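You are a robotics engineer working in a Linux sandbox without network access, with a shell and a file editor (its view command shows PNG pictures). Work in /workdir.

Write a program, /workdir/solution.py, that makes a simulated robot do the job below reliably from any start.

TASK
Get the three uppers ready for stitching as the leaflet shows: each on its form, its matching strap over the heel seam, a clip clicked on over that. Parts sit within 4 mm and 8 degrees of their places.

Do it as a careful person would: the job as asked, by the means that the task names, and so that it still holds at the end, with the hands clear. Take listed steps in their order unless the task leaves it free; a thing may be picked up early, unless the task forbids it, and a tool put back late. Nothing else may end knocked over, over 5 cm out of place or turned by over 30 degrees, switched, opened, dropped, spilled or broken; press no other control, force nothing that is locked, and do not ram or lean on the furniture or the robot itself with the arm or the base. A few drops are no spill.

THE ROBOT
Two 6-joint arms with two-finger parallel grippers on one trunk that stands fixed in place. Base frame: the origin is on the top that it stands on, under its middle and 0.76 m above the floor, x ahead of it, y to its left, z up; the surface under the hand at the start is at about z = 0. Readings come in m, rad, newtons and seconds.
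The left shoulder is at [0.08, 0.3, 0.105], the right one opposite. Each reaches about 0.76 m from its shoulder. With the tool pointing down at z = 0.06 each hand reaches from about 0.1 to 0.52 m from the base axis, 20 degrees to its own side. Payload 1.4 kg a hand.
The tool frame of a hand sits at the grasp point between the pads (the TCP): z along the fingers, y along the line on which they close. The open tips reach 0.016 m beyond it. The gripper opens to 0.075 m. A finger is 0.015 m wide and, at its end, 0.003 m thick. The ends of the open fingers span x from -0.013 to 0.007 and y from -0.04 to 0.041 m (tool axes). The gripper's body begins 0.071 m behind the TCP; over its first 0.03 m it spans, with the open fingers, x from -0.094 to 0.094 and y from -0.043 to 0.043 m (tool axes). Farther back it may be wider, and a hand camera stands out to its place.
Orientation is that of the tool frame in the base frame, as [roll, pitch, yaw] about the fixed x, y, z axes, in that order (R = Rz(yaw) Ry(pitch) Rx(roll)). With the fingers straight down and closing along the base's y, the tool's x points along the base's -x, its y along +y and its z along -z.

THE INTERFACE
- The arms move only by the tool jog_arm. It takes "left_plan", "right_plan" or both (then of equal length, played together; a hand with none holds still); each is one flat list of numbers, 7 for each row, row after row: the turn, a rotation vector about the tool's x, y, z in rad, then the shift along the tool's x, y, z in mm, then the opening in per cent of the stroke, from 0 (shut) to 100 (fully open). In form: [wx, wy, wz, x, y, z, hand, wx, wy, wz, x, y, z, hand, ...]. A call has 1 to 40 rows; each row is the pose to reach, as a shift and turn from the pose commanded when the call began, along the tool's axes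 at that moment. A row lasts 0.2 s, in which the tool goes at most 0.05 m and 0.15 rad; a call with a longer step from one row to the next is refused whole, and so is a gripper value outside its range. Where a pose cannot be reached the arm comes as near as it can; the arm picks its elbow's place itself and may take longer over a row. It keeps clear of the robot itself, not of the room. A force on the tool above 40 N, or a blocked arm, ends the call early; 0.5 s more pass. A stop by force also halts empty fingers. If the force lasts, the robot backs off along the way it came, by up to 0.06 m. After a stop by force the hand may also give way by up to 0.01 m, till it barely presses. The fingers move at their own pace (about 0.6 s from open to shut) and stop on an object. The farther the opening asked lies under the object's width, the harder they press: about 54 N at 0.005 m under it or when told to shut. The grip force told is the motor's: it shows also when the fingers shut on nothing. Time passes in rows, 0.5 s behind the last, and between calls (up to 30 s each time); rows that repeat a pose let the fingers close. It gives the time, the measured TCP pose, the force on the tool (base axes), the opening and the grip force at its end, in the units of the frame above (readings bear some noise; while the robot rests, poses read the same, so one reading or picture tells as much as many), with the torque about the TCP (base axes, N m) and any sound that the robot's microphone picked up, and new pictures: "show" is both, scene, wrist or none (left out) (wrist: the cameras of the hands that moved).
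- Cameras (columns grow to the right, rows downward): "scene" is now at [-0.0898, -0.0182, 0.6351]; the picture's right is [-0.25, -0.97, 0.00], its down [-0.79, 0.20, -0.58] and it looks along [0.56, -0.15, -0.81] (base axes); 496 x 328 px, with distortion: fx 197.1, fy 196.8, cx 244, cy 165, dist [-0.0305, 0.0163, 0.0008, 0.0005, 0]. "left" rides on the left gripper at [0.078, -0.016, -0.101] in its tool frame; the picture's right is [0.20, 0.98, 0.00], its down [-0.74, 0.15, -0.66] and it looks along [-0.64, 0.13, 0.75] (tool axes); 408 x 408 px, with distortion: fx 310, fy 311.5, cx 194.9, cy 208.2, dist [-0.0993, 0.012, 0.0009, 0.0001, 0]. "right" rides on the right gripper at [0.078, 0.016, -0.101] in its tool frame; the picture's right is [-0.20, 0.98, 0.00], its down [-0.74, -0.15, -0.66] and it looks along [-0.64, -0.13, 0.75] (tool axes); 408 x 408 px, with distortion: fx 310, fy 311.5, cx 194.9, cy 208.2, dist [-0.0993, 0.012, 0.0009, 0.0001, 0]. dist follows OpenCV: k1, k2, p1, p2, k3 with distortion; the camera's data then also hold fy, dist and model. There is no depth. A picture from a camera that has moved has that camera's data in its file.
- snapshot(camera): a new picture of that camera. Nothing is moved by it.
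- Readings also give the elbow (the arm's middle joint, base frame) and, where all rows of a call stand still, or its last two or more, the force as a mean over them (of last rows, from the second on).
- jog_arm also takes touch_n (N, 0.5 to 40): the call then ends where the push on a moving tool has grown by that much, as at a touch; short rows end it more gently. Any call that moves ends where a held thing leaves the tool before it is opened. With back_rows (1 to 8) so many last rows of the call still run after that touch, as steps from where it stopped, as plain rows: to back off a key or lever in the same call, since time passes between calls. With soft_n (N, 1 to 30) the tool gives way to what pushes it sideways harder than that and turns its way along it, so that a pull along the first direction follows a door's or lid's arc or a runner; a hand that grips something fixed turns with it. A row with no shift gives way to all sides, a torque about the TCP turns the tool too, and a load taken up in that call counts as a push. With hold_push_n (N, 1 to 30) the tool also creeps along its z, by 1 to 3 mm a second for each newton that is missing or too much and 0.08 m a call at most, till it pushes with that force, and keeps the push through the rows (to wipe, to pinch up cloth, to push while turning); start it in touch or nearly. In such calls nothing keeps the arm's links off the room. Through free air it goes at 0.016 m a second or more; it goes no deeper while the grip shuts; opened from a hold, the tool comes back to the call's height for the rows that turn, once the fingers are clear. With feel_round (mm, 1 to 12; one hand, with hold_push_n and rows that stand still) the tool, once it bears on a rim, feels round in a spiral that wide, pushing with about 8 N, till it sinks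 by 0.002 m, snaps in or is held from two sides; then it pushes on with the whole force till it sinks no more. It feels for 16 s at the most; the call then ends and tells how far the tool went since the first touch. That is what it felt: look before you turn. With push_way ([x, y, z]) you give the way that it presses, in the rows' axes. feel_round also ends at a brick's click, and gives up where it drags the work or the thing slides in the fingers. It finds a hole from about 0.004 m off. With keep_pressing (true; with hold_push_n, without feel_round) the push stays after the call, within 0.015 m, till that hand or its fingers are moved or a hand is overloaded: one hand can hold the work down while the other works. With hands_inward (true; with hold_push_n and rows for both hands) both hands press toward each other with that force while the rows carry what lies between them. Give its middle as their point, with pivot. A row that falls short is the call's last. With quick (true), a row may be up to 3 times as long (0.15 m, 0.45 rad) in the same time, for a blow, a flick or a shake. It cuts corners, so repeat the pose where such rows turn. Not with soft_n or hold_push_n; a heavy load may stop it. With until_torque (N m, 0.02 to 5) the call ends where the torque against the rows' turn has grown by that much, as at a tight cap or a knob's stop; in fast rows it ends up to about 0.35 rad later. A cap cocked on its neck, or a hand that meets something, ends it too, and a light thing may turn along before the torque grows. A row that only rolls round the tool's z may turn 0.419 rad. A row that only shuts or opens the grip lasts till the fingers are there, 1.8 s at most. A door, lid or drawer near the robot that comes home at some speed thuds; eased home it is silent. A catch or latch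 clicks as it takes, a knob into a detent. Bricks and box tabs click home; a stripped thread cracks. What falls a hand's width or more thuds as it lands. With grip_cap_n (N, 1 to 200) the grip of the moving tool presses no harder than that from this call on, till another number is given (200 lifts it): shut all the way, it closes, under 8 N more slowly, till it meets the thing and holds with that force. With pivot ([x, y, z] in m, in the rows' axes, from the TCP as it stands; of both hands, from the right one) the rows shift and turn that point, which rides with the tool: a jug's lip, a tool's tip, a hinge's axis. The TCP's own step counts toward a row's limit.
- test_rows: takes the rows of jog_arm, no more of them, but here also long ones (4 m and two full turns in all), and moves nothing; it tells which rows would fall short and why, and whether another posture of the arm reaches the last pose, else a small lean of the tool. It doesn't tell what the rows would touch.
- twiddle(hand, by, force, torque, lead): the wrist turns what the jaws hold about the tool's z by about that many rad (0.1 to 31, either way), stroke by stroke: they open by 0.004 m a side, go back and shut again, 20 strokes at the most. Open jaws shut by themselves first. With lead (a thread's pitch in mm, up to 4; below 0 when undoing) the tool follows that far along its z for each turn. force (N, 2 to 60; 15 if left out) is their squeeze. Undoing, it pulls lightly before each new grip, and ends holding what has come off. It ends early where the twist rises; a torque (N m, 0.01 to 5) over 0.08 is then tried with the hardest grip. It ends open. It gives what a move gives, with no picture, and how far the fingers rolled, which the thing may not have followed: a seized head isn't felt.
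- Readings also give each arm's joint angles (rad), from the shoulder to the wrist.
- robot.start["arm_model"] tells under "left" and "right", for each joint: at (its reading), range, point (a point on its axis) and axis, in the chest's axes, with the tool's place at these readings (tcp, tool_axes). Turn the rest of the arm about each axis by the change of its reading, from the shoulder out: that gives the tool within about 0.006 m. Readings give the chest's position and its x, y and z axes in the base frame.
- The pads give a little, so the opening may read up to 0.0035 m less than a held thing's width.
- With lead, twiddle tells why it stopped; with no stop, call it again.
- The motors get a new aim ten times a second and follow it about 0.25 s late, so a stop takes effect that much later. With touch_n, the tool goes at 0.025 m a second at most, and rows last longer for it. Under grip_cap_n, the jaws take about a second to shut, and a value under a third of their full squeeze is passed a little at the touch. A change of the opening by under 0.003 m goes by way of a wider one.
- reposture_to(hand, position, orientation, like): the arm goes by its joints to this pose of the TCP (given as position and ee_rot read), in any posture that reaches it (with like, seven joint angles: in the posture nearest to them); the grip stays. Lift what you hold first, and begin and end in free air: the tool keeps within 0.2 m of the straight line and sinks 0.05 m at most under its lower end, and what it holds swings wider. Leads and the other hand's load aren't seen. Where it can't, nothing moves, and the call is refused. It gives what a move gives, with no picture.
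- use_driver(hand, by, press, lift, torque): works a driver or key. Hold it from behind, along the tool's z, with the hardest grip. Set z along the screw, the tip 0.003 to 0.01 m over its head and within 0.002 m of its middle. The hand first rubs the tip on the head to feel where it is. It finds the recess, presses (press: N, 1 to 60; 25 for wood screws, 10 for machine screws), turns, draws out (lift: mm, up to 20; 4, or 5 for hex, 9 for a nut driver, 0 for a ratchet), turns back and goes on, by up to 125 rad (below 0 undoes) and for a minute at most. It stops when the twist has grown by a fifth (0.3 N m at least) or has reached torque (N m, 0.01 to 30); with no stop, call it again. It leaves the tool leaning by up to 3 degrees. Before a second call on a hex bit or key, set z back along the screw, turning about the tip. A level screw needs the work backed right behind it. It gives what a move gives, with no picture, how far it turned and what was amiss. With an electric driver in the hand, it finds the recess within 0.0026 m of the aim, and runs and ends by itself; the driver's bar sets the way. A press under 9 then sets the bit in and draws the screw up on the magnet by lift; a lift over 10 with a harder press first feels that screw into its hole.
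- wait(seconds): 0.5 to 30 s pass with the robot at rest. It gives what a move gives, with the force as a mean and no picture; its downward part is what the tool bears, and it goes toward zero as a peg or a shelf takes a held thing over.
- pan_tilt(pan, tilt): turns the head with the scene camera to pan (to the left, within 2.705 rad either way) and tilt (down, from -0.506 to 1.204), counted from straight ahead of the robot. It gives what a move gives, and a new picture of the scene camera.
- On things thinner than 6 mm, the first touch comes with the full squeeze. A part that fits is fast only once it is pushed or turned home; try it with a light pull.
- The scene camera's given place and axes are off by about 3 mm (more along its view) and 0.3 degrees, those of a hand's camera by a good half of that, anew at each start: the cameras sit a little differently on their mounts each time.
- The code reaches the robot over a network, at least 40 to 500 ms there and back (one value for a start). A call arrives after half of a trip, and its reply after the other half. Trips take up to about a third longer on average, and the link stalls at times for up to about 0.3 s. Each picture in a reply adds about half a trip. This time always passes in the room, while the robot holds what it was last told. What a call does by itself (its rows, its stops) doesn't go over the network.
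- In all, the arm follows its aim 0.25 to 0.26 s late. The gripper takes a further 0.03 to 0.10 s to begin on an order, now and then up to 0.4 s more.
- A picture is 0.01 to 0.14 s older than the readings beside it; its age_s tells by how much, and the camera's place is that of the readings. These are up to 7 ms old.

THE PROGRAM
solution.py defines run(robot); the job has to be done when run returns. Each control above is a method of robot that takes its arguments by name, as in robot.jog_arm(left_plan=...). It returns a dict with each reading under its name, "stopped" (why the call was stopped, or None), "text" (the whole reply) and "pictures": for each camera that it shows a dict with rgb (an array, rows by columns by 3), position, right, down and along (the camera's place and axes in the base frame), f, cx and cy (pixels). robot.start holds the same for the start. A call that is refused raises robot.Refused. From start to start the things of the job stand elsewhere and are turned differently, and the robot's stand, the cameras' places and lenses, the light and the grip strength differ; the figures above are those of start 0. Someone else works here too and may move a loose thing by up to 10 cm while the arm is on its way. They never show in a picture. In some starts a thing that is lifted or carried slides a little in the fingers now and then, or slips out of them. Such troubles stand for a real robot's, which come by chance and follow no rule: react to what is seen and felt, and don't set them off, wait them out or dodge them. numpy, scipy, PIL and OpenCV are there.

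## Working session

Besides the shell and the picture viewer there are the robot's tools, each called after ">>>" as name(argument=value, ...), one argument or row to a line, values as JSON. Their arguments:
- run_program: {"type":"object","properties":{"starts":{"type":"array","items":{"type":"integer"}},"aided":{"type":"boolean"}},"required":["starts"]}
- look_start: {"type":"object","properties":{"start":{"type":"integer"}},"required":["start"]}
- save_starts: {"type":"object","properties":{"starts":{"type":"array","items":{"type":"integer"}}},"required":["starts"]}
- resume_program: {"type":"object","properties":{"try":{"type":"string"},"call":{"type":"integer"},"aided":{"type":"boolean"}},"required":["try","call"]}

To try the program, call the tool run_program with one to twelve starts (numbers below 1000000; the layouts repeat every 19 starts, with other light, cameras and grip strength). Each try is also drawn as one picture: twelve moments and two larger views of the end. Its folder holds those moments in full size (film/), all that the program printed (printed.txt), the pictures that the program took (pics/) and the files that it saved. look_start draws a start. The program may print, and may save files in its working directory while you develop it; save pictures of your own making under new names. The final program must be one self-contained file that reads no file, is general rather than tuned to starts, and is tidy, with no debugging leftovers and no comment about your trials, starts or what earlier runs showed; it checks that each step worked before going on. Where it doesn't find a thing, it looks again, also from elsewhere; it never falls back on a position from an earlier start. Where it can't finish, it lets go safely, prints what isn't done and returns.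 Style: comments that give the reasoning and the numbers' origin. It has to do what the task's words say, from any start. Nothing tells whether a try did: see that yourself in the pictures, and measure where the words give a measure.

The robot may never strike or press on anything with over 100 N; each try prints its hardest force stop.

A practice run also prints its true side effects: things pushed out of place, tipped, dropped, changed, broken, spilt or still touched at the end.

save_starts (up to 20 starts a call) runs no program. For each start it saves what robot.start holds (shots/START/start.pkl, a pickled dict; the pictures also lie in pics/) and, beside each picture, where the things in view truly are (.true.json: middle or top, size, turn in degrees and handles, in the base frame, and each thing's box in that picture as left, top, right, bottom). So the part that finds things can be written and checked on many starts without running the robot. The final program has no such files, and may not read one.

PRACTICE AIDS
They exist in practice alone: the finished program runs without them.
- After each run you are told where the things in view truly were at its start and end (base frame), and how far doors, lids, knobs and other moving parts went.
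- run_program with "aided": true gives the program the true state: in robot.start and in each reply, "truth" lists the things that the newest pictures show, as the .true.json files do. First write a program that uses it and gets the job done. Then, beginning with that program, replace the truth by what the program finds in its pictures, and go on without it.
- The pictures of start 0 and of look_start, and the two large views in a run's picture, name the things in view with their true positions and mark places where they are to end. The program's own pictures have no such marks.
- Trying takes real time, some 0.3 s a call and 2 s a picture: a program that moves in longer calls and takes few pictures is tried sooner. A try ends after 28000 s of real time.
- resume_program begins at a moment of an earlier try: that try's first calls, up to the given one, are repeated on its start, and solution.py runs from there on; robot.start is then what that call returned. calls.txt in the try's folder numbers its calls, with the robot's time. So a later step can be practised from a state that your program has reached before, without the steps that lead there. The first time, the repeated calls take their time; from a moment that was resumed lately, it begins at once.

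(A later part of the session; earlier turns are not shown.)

View /workdir/v/a.png

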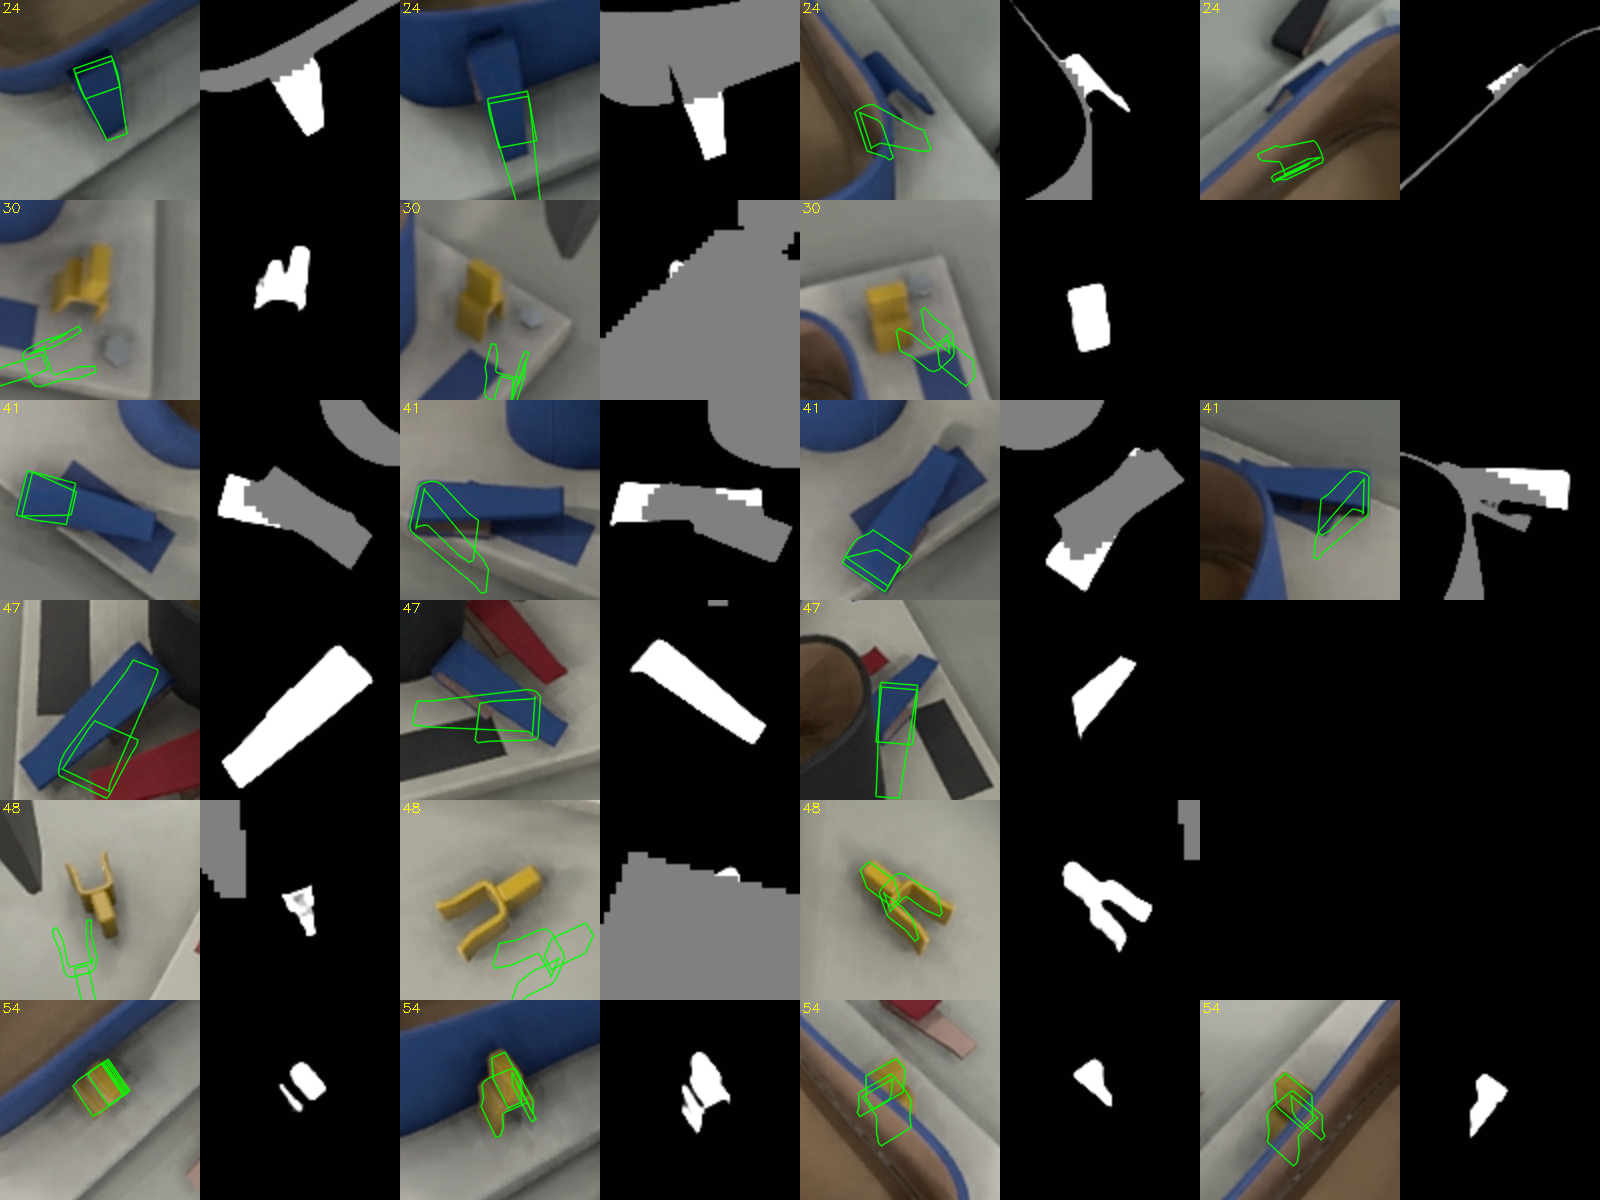

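```bash
cd /workdir; wc -l src/*.py; cat src/p1_geom.py src/p2_shapes.py
```

```text
  140 src/p1_geom.py
  160 src/p2_shapes.py
  184 src/p3_vision.py
  190 src/p4_belief.py
  158 src/p4b_kinds.py
  195 src/p5_motion.py
  192 src/p6_cell.py
  127 src/p7_plan.py
  164 src/p8_watch.py
  211 src/p9_job.py
 1721 total
"""Put three uppers on their forms, hang the matching strap over each heel seam, clip it on.

The parts fit with about a millimetre of play, while the arm's readings are off by several
millimetres and degrees.  So nothing is done by the readings alone: models of the parts are
fitted to the colour borders in the pictures, and one Kalman filter keeps the arms' errors
and the parts' poses together.  Every step is checked in a new picture before the next.

Lengths are in m and angles in rad unless marked.  A pose is a 4 x 4 matrix.
"""
import contextlib
import functools
import itertools
from collections import Counter, namedtuple

import cv2
import numpy as np
from scipy.interpolate import CubicSpline
from scipy.spatial.transform import Rotation

MM = 1e-3
DEG = np.pi / 180
X, Y, Z = range(3)


# ------------------------------------------------------------------------------------ poses

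def shift(x=0., y=0., z=0.):
    T = np.eye(4)
    T[:3, 3] = x, y, z
    return T


def turn(axis, angle):
    T = np.eye(4)
    a, b = (axis + 1) % 3, (axis + 2) % 3
    T[a, a] = T[b, b] = np.cos(angle)
    T[b, a] = np.sin(angle)
    T[a, b] = -T[b, a]
    return T


def step(x):
    """The pose for a shift x[:3] and a rotation vector x[3:]."""
    T = shift(*x[:3])
    T[:3, :3] = cv2.Rodrigues(np.asarray(x[3:], float))[0]
    return T


def gap(A, B):
    """The step that leads from pose A to pose B, in A's axes."""
    D = inverse(A) @ B
    return np.r_[D[:3, 3], Rotation.from_matrix(D[:3, :3]).as_rotvec()]


def inverse(T):
    back = np.eye(4)
    back[:3, :3] = T[:3, :3].T
    back[:3, 3] = -T[:3, :3].T @ T[:3, 3]
    return back


def moved(T, points):
    """Points carried by a pose, or by each of a stack of poses."""
    offset = T[:3, 3] if T.ndim == 2 else T[..., None, :3, 3]
    return np.asarray(points, float) @ T[..., :3, :3].swapaxes(-1, -2) + offset


def frame(right, along, position):
    """A camera's pose from its rounded axes."""
    u, _, v = np.linalg.svd(np.c_[right, np.cross(along, right), along])
    T = shift(*position)
    T[:3, :3] = u @ v
    return T


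def pointing(yaw, lean=0.):
    """Fingers down and leaning (degrees) away from the hand's camera, which looks toward yaw."""
    return turn(Z, yaw * DEG) @ turn(Y, np.pi - lean * DEG)


def heading(T):
    return np.arctan2(T[1, 0], T[0, 0])


def levelled(T, height=0.):
    return shift(T[0, 3], T[1, 3], height) @ turn(Z, heading(T))


def up(T, height):
    return shift(z=height) @ T


def apart(A, B):
    """The distance and the angle between two poses."""
    return np.linalg.norm(gap(A, B).reshape(2, 3), axis=1)


def ramp(x, low, high):
    return np.clip((x - low) / (high - low), 0, 1)


# ------------------------------------------------------------------------------- kinematics
# Link lengths and joint ranges as robot.start["arm_model"] gives them, without its fixed joint.

UPPER_ARM, FOREARM, FOREARM_BEND, WRIST, HAND, CRANK = 0.264, 0.25224, 0.24017, 0.07395, 0.1663, 0.044
# An elbow within 0.25 rad of straight counts as out of reach: there the tool is hard to steer.
JOINT_LOW = np.array([-2.583, -1.536, FOREARM_BEND + 0.25, -1.536, -1.536, -2.059])
JOINT_HIGH = np.array([3.019, 2.059, 3.054, 1.536, 1.536, 2.059])
SHOULDER = {"left": np.array([0.06, 0.3, 0.105]), "right": np.array([0.06, -0.3, 0.105])}
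LINKS = [((0, 0, 0), Z), ((0.02, 0, 0), Y), ((0, 0, UPPER_ARM), Y), ((-0.06, 0, 0.245), Y),
         ((0, 0, WRIST), X), ((0, 0, 0), Z)]


def chain(side, joints):
    """The poses of the six joints and of the tool."""
    poses = [shift(*SHOULDER[side])]
    for (offset, axis), angle in zip(LINKS, joints):
        poses.append(poses[-1] @ shift(*offset) @ turn(axis, angle))
    return poses[1:] + [poses[-1] @ shift(CRANK, 0, HAND)]


def solve_joints(side, T):
    """The joint angles for a tool pose, or for each of a stack of poses."""
    x, y, z = np.moveaxis(T[..., :3, :] @ [-CRANK, 0, -HAND, 1] - SHOULDER[side], -1, 0)  # the wrist
    swing = np.arctan2(y, x)
    pitch = np.arctan2(np.cos(swing) * T[..., 0, 2] + np.sin(swing) * T[..., 1, 2], T[..., 2, 2]) % (2 * np.pi)
    aside = [np.cos(swing) * T[..., 1, axis] - np.sin(swing) * T[..., 0, axis] for axis in (X, Y, Z)]
    out, high = np.hypot(x, y) - 0.02 - WRIST * np.sin(pitch), z - WRIST * np.cos(pitch)
    bend = np.arccos(np.clip((out ** 2 + high ** 2 - UPPER_ARM ** 2 - FOREARM ** 2) / (2 * UPPER_ARM * FOREARM), -1, 1))
    shoulder = np.arctan2(out, high) - np.arctan2(FOREARM * np.sin(bend), UPPER_ARM + FOREARM * np.cos(bend))
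    elbow = bend + FOREARM_BEND
    return np.stack([swing, shoulder, elbow, pitch - shoulder - elbow,
                     -np.arcsin(np.clip(aside[Z], -1, 1)), np.arctan2(aside[X], aside[Y])], -1)


def joint_margin(joints):
    """By how much the joints stay inside their ranges."""
    return np.minimum(joints - JOINT_LOW, JOINT_HIGH - joints).min(-1)


# ----------------------------------------------------------------------------------- shapes
# All sizes (mm) were measured by fitting these meshes to pictures of the hand cameras.
# Each part's y points toward the toe when it is in its place, its z up.

# Paints.  TAN is a strap's inner face.  UNSURE may look like wood or black: the holder's mirroring
# plate, and the shaded inside of an upper.  PLAIN is any other colour.
YELLOW, RED, BLUE, BLACK, WOOD, TAN, FINGER, UNSURE, PLAIN = range(9)
NAMES = {RED: "red", BLACK: "black", BLUE: "blue"}
SIZE = {RED: 0.972, BLACK: 1.0, BLUE: 1.028}  # sizes 36, 37 and 38, by their lengths

# Round an upper of size 37, from the heel: foot x, y; rim x, y, z; then the two inner control
# points of the wall's Bezier curve: out and up from the foot, out and down from the rim.
UPPER = np.array([
    [-1.3, -119.8, -2.0, -120.2, 55.2, 0.4, 18.1, -0.6, 17.8],
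    [16.2, -113.5, 15.0, -114.2, 55.0, -0.1, 18.1, -0.1, 17.7],
    [24.9, -95.8, 22.6, -97.1, 51.9, -0.4, 18.0, 1.8, 17.8],
    [26.9, -65.6, 24.0, -71.7, 45.6, -0.3, 16.9, 1.3, 15.9],
    [28.3, -25.6, 24.3, -41.2, 39.8, -0.4, 15.7, 2.5, 13.1],
    [33.9, 14.6, 25.5, -11.1, 36.3, -0.7, 15.3, 3.5, 8.8],
    [37.6, 49.2, 24.8, 16.2, 34.6, -0.1, 15.5, 6.9, 5.1],
    [28.9, 85.5, 18.1, 37.1, 34.8, 0.1, 15.8, 17.0, 3.8],
    [12.6, 110.1, 7.7, 47.5, 35.9, 0.7, 16.7, 27.0, 1.9],
    [-5.8, 118.9, -3.0, 50.6, 36.0, 1.1, 19.0, 32.4, 0.5],
    [-22.7, 112.5, -12.9, 47.8, 36.0, 1.3, 18.0, 27.0, 1.0],
    [-36.8, 88.6, -23.3, 37.8, 35.6, 0.4, 15.0, 16.0, 2.8],
    [-41.8, 51.7, -27.9, 17.8, 34.8, -0.1, 14.9, 5.7, 3.6],
    [-33.8, 16.8, -25.7, -9.6, 36.8, -0.8, 15.1, 2.0, 8.0],
    [-26.4, -23.7, -24.7, -39.4, 40.5, -0.4, 15.7, 1.1, 13.0],
    [-28.5, -64.5, -26.6, -70.7, 45.9, 0.0, 16.9, 0.6, 16.0],
    [-28.1, -95.5, -26.0, -97.1, 51.8, 0.1, 18.0, 0.8, 18.0],
    [-19.1, -113.5, -18.7, -114.0, 54.9, 0.4, 18.1, -0.2, 17.9]])
WALL = 2.3
# Round the foot of its form, in the seated upper's axes; and the form's inset at each height.
FORM = np.array([
    [-3.4, -114.7], [12.3, -110.3], [20.6, -94.8], [22.7, -65.8], [24.2, -25.6], [29.9, 15.0],
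    [33.6, 48.6], [24.7, 83.8], [9.3, 106.3], [-5.6, 113.9], [-19.1, 108.5], [-32.2, 86.2],
    [-37.2, 50.9], [-29.5, 17.6], [-22.6, -22.4], [-24.7, -62.9], [-24.8, -92.7], [-17.9, -108.9]])
FORM_INSET = [(0, 0), (0.6, 3.4), (3.3, 8.9), (10.6, 15.4)]
# The centre lines of a strap and of half a clip: y, z and width, from the inside of the fold.
STRAP = [(-4.4, -44.0, 9.0), (-3.4, -38.3, 9.7), (-3.3, -1.1, 15), (-2.6, 0.3, 15), (-1.2, 0.9, 15),
         (1.2, 0.9, 15), (2.6, 0.3, 15), (3.3, -1.1, 15), (3.5, -16.9, 15), (4.5, -21.8, 15)]
STRAP_THICKNESS = 1.9
CLIP = [(7.0, -16.5, 13), (5.7, -10.7, 13), (5.7, -1.2, 13), (5.1, 0.2, 13), (3.7, 0.8, 13)]
# Cuts through a finger in tool axes: z, x from and to, y from and to (from the pad).
FINGER_CUTS = [(-55.5, -56, 6.9, 3.5, 25.9), (-28.3, -43.7, 6.9, 1.8, 14.4), (-11.7, -28.9, 6.9, 0.9, 7.6),
               (0.8, -17.5, 6.9, 0.1, 5.5), (13.9, -5.7, 6.9, 0, 3.1), (15.9, -3.8, 6.6, 0.1, 2.6)]

BOARD_TOP = 12.1
# Where the uppers sit on the board: 115.3 apart, red on the left, their heels in one line.
SEAT = {paint: shift(((k - 1) * 115.3 + 2) * MM, 113 * (SIZE[paint] - 1) * MM, BOARD_TOP * MM)
        for k, paint in enumerate([RED, BLACK, BLUE])}
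# Where straps hang on the holder's plate and clips sit on its rail.
STRAP_SLOTS = [shift(x * MM, 25.1 * MM, 63.7 * MM) for x in (-47, 0, 47)]
CLIP_SLOTS = [shift(x * MM, -25.3 * MM, 39.8 * MM) for x in (-47, 0, 47)]


class Mesh:
    """A closed surface of painted triangles."""

    def __init__(self, points, faces, paint):
        self.points, self.faces, self.paint = points, faces, paint
        edges = np.sort(np.concatenate([faces[:, [0, 1]], faces[:, [1, 2]], faces[:, [2, 0]]]), 1)
        order = np.lexsort(edges.T)
        self.edges = edges[order][::2]
        self.sides = np.tile(np.arange(len(faces)), 3)[order].reshape(-1, 2)  # an edge's two faces

    def __add__(self, other):
        return Mesh(np.vstack([self.points, other.points]),
                    np.vstack([self.faces, other.faces + len(self.points)]), np.r_[self.paint, other.paint])

    def placed(self, T):
        return Mesh(moved(T, self.points), self.faces, self.paint)


def loft(rings, paint, hoop=False):
    """A skin over rings of points (mm), capped at both ends or closed to a hoop."""
    rings = np.asarray(rings, float) * MM
    count, size, _ = rings.shape
    points = rings.reshape(-1, 3)
    bands = count if hoop else count - 1
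    band, k = np.divmod(np.arange(bands * size), size)
    a, b, c, d = [(band + i) % count * size + (k + j) % size for i in (0, 1) for j in (0, 1)]
    faces = np.vstack([np.c_[a, b, d], np.c_[a, d, c]])
    paints = np.tile(np.broadcast_to(paint, bands)[band], 2)
    if not hoop:
        k, last, hub = np.arange(size), (count - 1) * size, np.full(size, len(points))
        faces = np.vstack([faces, np.c_[(k + 1) % size, k, hub], np.c_[last + k, last + (k + 1) % size, hub + 1]])
        points = np.vstack([points, rings[0].mean(0), rings[-1].mean(0)])
        paints = np.r_[paints, [paint] * 2 * size]
    return Mesh(points, faces if np.linalg.det(points[faces]).sum() > 0 else faces[:, ::-1], paints)


def block(x, y, z, paint=PLAIN):
    return loft([[(x[0], y[0], h), (x[1], y[0], h), (x[1], y[1], h), (x[0], y[1], h)] for h in z], paint)


def ribbon(line, thickness, paint):
    across = np.gradient(np.array(line)[:, :2], axis=0)[:, ::-1] * [-1, 1]
    across *= thickness / 2 / np.linalg.norm(across, axis=1)[:, None]
    return loft([[(-w / 2, y + a, z + b), (w / 2, y + a, z + b), (w / 2, y - a, z - b), (-w / 2, y - a, z - b)]
                 for (y, z, w), (a, b) in zip(line, across)], paint)


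def smoothed(table, factor):
    spline = CubicSpline(np.arange(len(table) + 1), np.vstack([table, table[:1]]), bc_type="periodic")
    return spline(np.arange(len(table) * factor) / factor)


def outward(ring):
    along = np.roll(ring, -1, 0) - np.roll(ring, 1, 0)
    return np.c_[along[:, 1], -along[:, 0], 0 * along[:, 0]] / np.hypot(along[:, 0], along[:, 1])[:, None]


def upper_mesh(paint):
    t = smoothed(UPPER, 4)
    up = np.array([0, 0, 1.])
    foot, rim = np.c_[t[:, :2], 0 * t[:, 0]], t[:, 2:5]
    low = foot + outward(foot) * t[:, 5:6] + up * t[:, 6:7]
    high = rim + outward(rim) * t[:, 7:8] - up * t[:, 8:9]
    outside = [(1 - v) ** 3 * foot + 3 * v * (1 - v) ** 2 * low + 3 * v * v * (1 - v) * high + v ** 3 * rim
               for v in (0, 0.15, 0.3, 0.5, 0.7, 0.85, 1)]
    edge = [rim - outward(rim) * WALL * part + up * z for part, z in [(0.3, 0.9), (0.7, 0.9), (1, 0), (1, -1.3)]]
    lining = [outside[3] - outward(foot) * WALL - 2 * up, foot - outward(foot) * WALL]
    shell = loft(np.array(outside + edge + lining) * SIZE[paint], [paint] * 10 + [UNSURE] * 2 + [paint], hoop=True)
    return shell + loft([lining[1][::2] * SIZE[paint] + up * z for z in (0, 0.1)], UNSURE)


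def board_mesh():
    mesh = block((-180, 180), (-165, 140), (0, BOARD_TOP - 0.2))
    for paint, seat in SEAT.items():
        foot = np.c_[smoothed(FORM, 3) * SIZE[paint], np.zeros(3 * len(FORM))]
        mesh += loft([foot - outward(foot) * inset + [0, 0, z] for inset, z in FORM_INSET], WOOD).placed(seat)
        tag = block((-23.8, 20), (-152.6, -136.8), (BOARD_TOP - 0.1, BOARD_TOP + 0.1), paint)
        mesh += tag.placed(shift(seat[0, 3]))
    return mesh


def holder_mesh():
    return (block((-75, 75), (-50, 50), (0, 11.1), WOOD) + block((-70.3, 70.3), (-29, -21.8), (10, 39.8), WOOD)
            + block((-70.5, 70.5), (23.8, 26.3), (10, 63.7), UNSURE))


def strap_mesh(paint):
    mesh = ribbon(STRAP, STRAP_THICKNESS, paint)
    mesh.paint[2:8 * (len(STRAP) - 1):4] = TAN  # the third side of each band
    return mesh


def clip_mesh():
    bow = [(-y, z, w) for y, z, w in CLIP] + CLIP[::-1]
    return ribbon(bow, 1.8, YELLOW) + block((-6, 6), (-2.45, 2.45), (0.8, 14.9), YELLOW)


def fingers_mesh(width):
    one, other = [loft([[(a, way * c, z), (b, way * c, z), (b, way * d, z), (a, way * d, z)]
                        for z, a, b, c, d in FINGER_CUTS], FINGER).placed(shift(0, way * width / 2))
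                  for way in (1, -1)]
    return one + other
```

```bash
cd /workdir; cat src/p3_vision.py
```

```text
# --------------------------------------------------------------------------------- pictures

class View:
    """A picture, its lens, and for each paint a map (0 to 1) of how much a pixel looks like it."""

    def __init__(self, picture):
        self.rgb = picture["rgb"].astype(np.float32)
        self.size = np.array(self.rgb.shape[1::-1])
        self.focal = np.array([picture["f"], picture.get("fy", picture["f"])])
        self.centre = np.array([picture["cx"], picture["cy"]])
        self.dist = np.array(picture.get("dist", np.zeros(5)), float)
        # Light and colour cast vary, so colours count relative to the grey table and board,
        # which are the brighter pixels without much colour.
        image = cv2.GaussianBlur(self.rgb, (0, 0), 0.6)
        some = image[::3, ::3].reshape(-1, 3) + 1
        grey = (some.mean(1) > np.median(some.mean(1))) & (some.max(1) < 1.45 * some.min(1))
        image /= np.median(some[grey] if grey.sum() > 200 else some, 0)
        r, g, b = np.moveaxis(np.log(image + 0.06), 2, 0)
        # Each ramp spans the gap between that paint's colour ratio and the next paint's.
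        red, blue = ramp(r - g, 0.35, 0.75), ramp(b - r, 0.45, 0.9)
        yellow = ramp(g - b - 1.5 * np.maximum(r - g, 0), 0.12, 0.45)  # wood is redder than a clip
        warm = ramp(r - b, 0.15, 0.5)
        self.darkness = ramp(-np.log(image.mean(2) + 0.03), 0.2, 2.0)
        dark = self.darkness * (1 - red) * (1 - blue)
        tan = ramp(r - g, 0.07, 0.18) * (1 - red) * ramp(b - g, -0.2, -0.1)  # and yellower than a strap's inner face
        self.maps = np.stack([yellow, red, blue, dark * (1 - 0.7 * warm), warm * (1 - red) * (1 - yellow),
                              tan, dark * (1 - warm)]).astype(np.float32)

    def pixel(self, points):
        """Where points in the camera's axes show in the picture."""
        depth = np.maximum(points[..., 2], 1e-3)
        x, y = points[..., 0] / depth, points[..., 1] / depth
        k1, k2, p1, p2, _ = self.dist
        r = x * x + y * y
        radial = 1 + k1 * r + k2 * r * r
        return self.centre + self.focal * np.stack([x * radial + 2 * p1 * x * y + p2 * (r + 2 * x * x),
                                                    y * radial + p1 * (r + 2 * y * y) + 2 * p2 * x * y], -1)

    def rays(self, pixels):
        flat = (np.asarray(pixels, float).reshape(-1, 1, 2) - self.centre) / self.focal
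        flat = cv2.undistortPoints(flat, np.eye(3), self.dist) if len(flat) else flat
        return np.c_[flat.reshape(-1, 2), np.ones(len(flat))]

    def shows(self, points):
        pixel = self.pixel(points)
        ahead = np.hypot(points[..., 0], points[..., 1]) < 1.8 * points[..., 2]  # the lens model holds so far
        return ahead & (pixel > 3).all(-1) & (pixel < self.size - 4).all(-1)


def cast(items, rays):
    """Depth, paint and item number of what each ray meets first; items are (mesh, pose) pairs."""
    depth, paint, owner = np.full(len(rays), 9.), np.full(len(rays), PLAIN), np.full(len(rays), -1)
    for number, (mesh, T) in enumerate(items):
        points = moved(T, mesh.points)
        near = np.arange(len(rays))
        if points[:, 2].min() > 0.01:
            flat = points[:, :2] / points[:, 2:]
            near = np.flatnonzero(((rays[:, :2] >= flat.min(0)) & (rays[:, :2] <= flat.max(0))).all(1))
        if not len(near) or points[:, 2].max() < 0.01:
            continue
        # A ray meets a triangle if it is a sum of its corners with no negative weight.
        a, b, c = points[mesh.faces.T]
        duals = np.stack([np.cross(b, c), np.cross(c, a), np.cross(a, b)])
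        volume = (duals[0] * a).sum(1)
        front = np.flatnonzero(volume < -1e-15)
        duals = (duals[:, front] / volume[front, None]).astype(np.float32)
        some = rays[near].astype(np.float32)
        ray, face = np.nonzero((some @ duals[0].T >= 0) & (some @ duals[1].T >= 0) & (some @ duals[2].T >= 0))
        z = 1 / (some[ray] * duals.sum(0)[face]).sum(1)
        order = np.argsort(-z)  # the nearest hit is written last
        order = order[z[order] < depth[near[ray[order]]]]
        hit = near[ray[order]]
        depth[hit], paint[hit], owner[hit] = z[order], mesh.paint[front[face[order]]], number
    return depth, paint, owner


class Outline:
    """Points, about 3 px apart, on the colour borders that one of the items should show."""

    def __init__(self, view, items, number):
        mesh, T = items[number]
        points = moved(T, mesh.points)
        front = np.linalg.det(points[mesh.faces]) < 0
        a, b = mesh.sides.T
        edges = mesh.edges[(front[a] != front[b]) | (front[a] & (mesh.paint[a] != mesh.paint[b]))]
        start, end = points[edges.T]
        length = np.minimum(np.linalg.norm(view.pixel(end) - view.pixel(start), axis=1), 450) / 3
        marks = np.arange(0.5, length.sum())
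        edge = np.minimum(np.searchsorted(np.cumsum(length), marks), len(length) - 1)
        along = (end - start)[edge]
        spots = end[edge] - along * ((np.cumsum(length)[edge] - marks) / length[edge])[:, None]
        along, spots = along[view.shows(spots)], spots[view.shows(spots)]
        normal = (view.pixel(spots + along * 1e-3) - view.pixel(spots))[:, ::-1] * [-1, 1]
        normal /= np.linalg.norm(normal, axis=1)[:, None] + 1e-12
        rays, aside = spots / spots[:, 2:], np.c_[normal / view.focal, np.zeros(len(spots))]
        probes = np.vstack([rays + px * aside for px in (0, -0.8, 0.8, -1.9, 1.9, -4, 4)])
        depth, paint, owner = [answer.reshape(7, -1) for answer in cast(items, probes)]
        key, other, flip = paint[1:3].min(0), paint[1:3].max(0), paint[2] < paint[1]
        # A border counts if nothing hides it, its two sides differ and its paint is wider than the
        # blur.  Under 4 px the paint's hue may be lost, and black or wood beside something tan or
        # unsure may not show a border: missing those proves nothing.
        wide, wider = [np.where(flip, paint[k + 1], paint[k]) == key for k in (3, 5)]
        sure = wide & wider & (~np.isin(other, (TAN, UNSURE)) | (key < BLACK))
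        keep = ((depth[0] > spots[:, 2] - 1.2 * MM) & (depth[1:3].min(0) > spots[:, 2] - 8 * MM)
                & (owner[1:3] == number).any(0) & (key != other) & (key <= FINGER) & (other != FINGER)
                & (wide | (key == BLACK)))
        normal[flip] *= -1  # it points out of the key paint
        self.view, self.key, self.normal, self.sure = view, key[keep], normal[keep], sure[keep]
        self.dim = (((key == RED) | (key == BLUE)) & ~wider & (other != BLACK))[keep]
        self.points = moved(inverse(T), spots[keep])
        self.slack = np.maximum(1, 0.35 * MM * view.focal[0] / spots[keep, 2])  # px; the meshes are true to 0.35 mm
        self.found, self.clear = view.pixel(spots[keep]), np.zeros(keep.sum())

    def search(self, reach):
        """Find each border in the picture, within about `reach` px, and how clear it is (0 to 1)."""
        if not len(self.key):
            return
        offsets = np.arange(-int(2 * reach) - 8, int(2 * reach) + 9) * 0.5
        lines = self.found[:, None] + offsets[:, None] * self.normal[:, None]
        tangent = self.normal[:, None, ::-1] * [1, -1]

        def sample(image, which):
            return sum(cv2.remap(image, (lines[which] + d * tangent[which]).astype(np.float32), None,
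                                 cv2.INTER_LINEAR, borderMode=cv2.BORDER_REPLICATE) for d in (-1, 0, 1)) / 3

        # The paint's map tells which border is meant ...
        likeness = np.zeros(lines.shape[:2])
        for key in np.unique(self.key):
            likeness[self.key == key] = sample(self.view.maps[key], self.key == key)
        if self.dim.any():
            likeness[self.dim] = np.maximum(likeness[self.dim], 0.8 * sample(self.view.darkness, self.dim))
        drop = likeness[:, 5:-11] - likeness[:, 11:-5]
        row = np.arange(len(lines))
        at = np.argmax(drop * np.exp(-0.5 * (offsets[8:-8] / reach) ** 2), 1)
        clear, at = ramp(drop[row, at], 0.05, 0.3), at + 8
        # ... and the steepest change of the plain colours tells where it is, without the map's bias.
        rgb = sample(self.view.rgb, row)
        profile = (rgb * (rgb[row, at + 4] - rgb[row, at - 4])[:, None]).sum(2)
        slope = np.zeros_like(profile)
        slope[:, 2:-2] = profile[:, 4:] + profile[:, 3:-1] - profile[:, 1:-3] - profile[:, :-4]
        at += np.argmax(slope[row[:, None], at[:, None] + np.arange(-4, 5)], 1) - 4
        before, peak, after = slope[row, at - 1], slope[row, at], slope[row, at + 1]
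        offset = offsets[at] + 0.25 * np.clip((before - after) / np.minimum(before - 2 * peak + after, -1e-6), -2, 2)
        self.found = self.found + offset[:, None] * self.normal
        self.clear = clear * (peak >= np.maximum(before, after))

    def misses(self, T):
        """By how many px the item at pose T misses the borders, and how a step of it changes that."""
        spots = moved(T, self.points)
        pixel = self.view.pixel(spots)
        slope = np.stack([((self.view.pixel(spots + 1e-6 * axis) - pixel) * self.normal).sum(1)
                          for axis in T[:3, :3].T], 1) * 1e6
        return ((pixel - self.found) * self.normal).sum(1), np.c_[slope, np.cross(self.points, slope)]


def scan(view, items, shifts, hidden):
    """How well the items' paints match the picture at each shift (camera axes); 1 is a full match."""
    points = np.vstack([moved(T, mesh.points) for mesh, T in items])
    if points[:, 2].min() < 0.02:
        return np.full(len(shifts), -1.)
    flat = points[:, :2] / points[:, 2:]
    low, high = flat.min(0), flat.max(0)
    pitch = np.sqrt((high - low).prod()) / 22  # some 250 rays hit the items
    x, y = np.meshgrid(*[np.arange(a - 2 * pitch, b + 2.5 * pitch, pitch) for a, b in zip(low, high)])
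    rays = np.c_[x.ravel(), y.ravel(), np.ones(x.size)]
    depth, paint, _ = cast(items, rays)
    near = cv2.erode(depth.reshape(x.shape), np.ones((5, 5))).ravel()
    spots = rays * np.where(depth < 9, depth, near)[:, None]
    score, total = np.zeros(len(shifts)), 0.
    for key in np.unique(paint[paint < FINGER]):
        # The paint should show on its own area and not in a ring round it.  Small patches count
        # by the root of their area, so that a tag or a strap still tells which way a thing faces.
        own = paint == key
        ring = cv2.dilate(own.reshape(x.shape).astype(np.uint8), np.ones((5, 5))).ravel() > 0
        ring &= ~own & ((paint != UNSURE) | (key < BLACK))
        tried = spots[own | ring][None] + shifts[:, None]
        u, v = np.moveaxis(np.clip(view.pixel(tried) + 0.5, 0, view.size - 1).astype(int), 2, 0)
        likeness = ramp(view.maps[key], 0.4, 0.7)[v, u]  # shadows reach 0.45 in the map of black
        votes = np.where(own[own | ring], 1.5 * likeness - 0.5, -likeness) * view.shows(tried) * ~hidden[v, u]
        score += votes.sum(1) / np.sqrt(own.sum())
        total += np.sqrt(own.sum())
    return score / max(total, 1)
```

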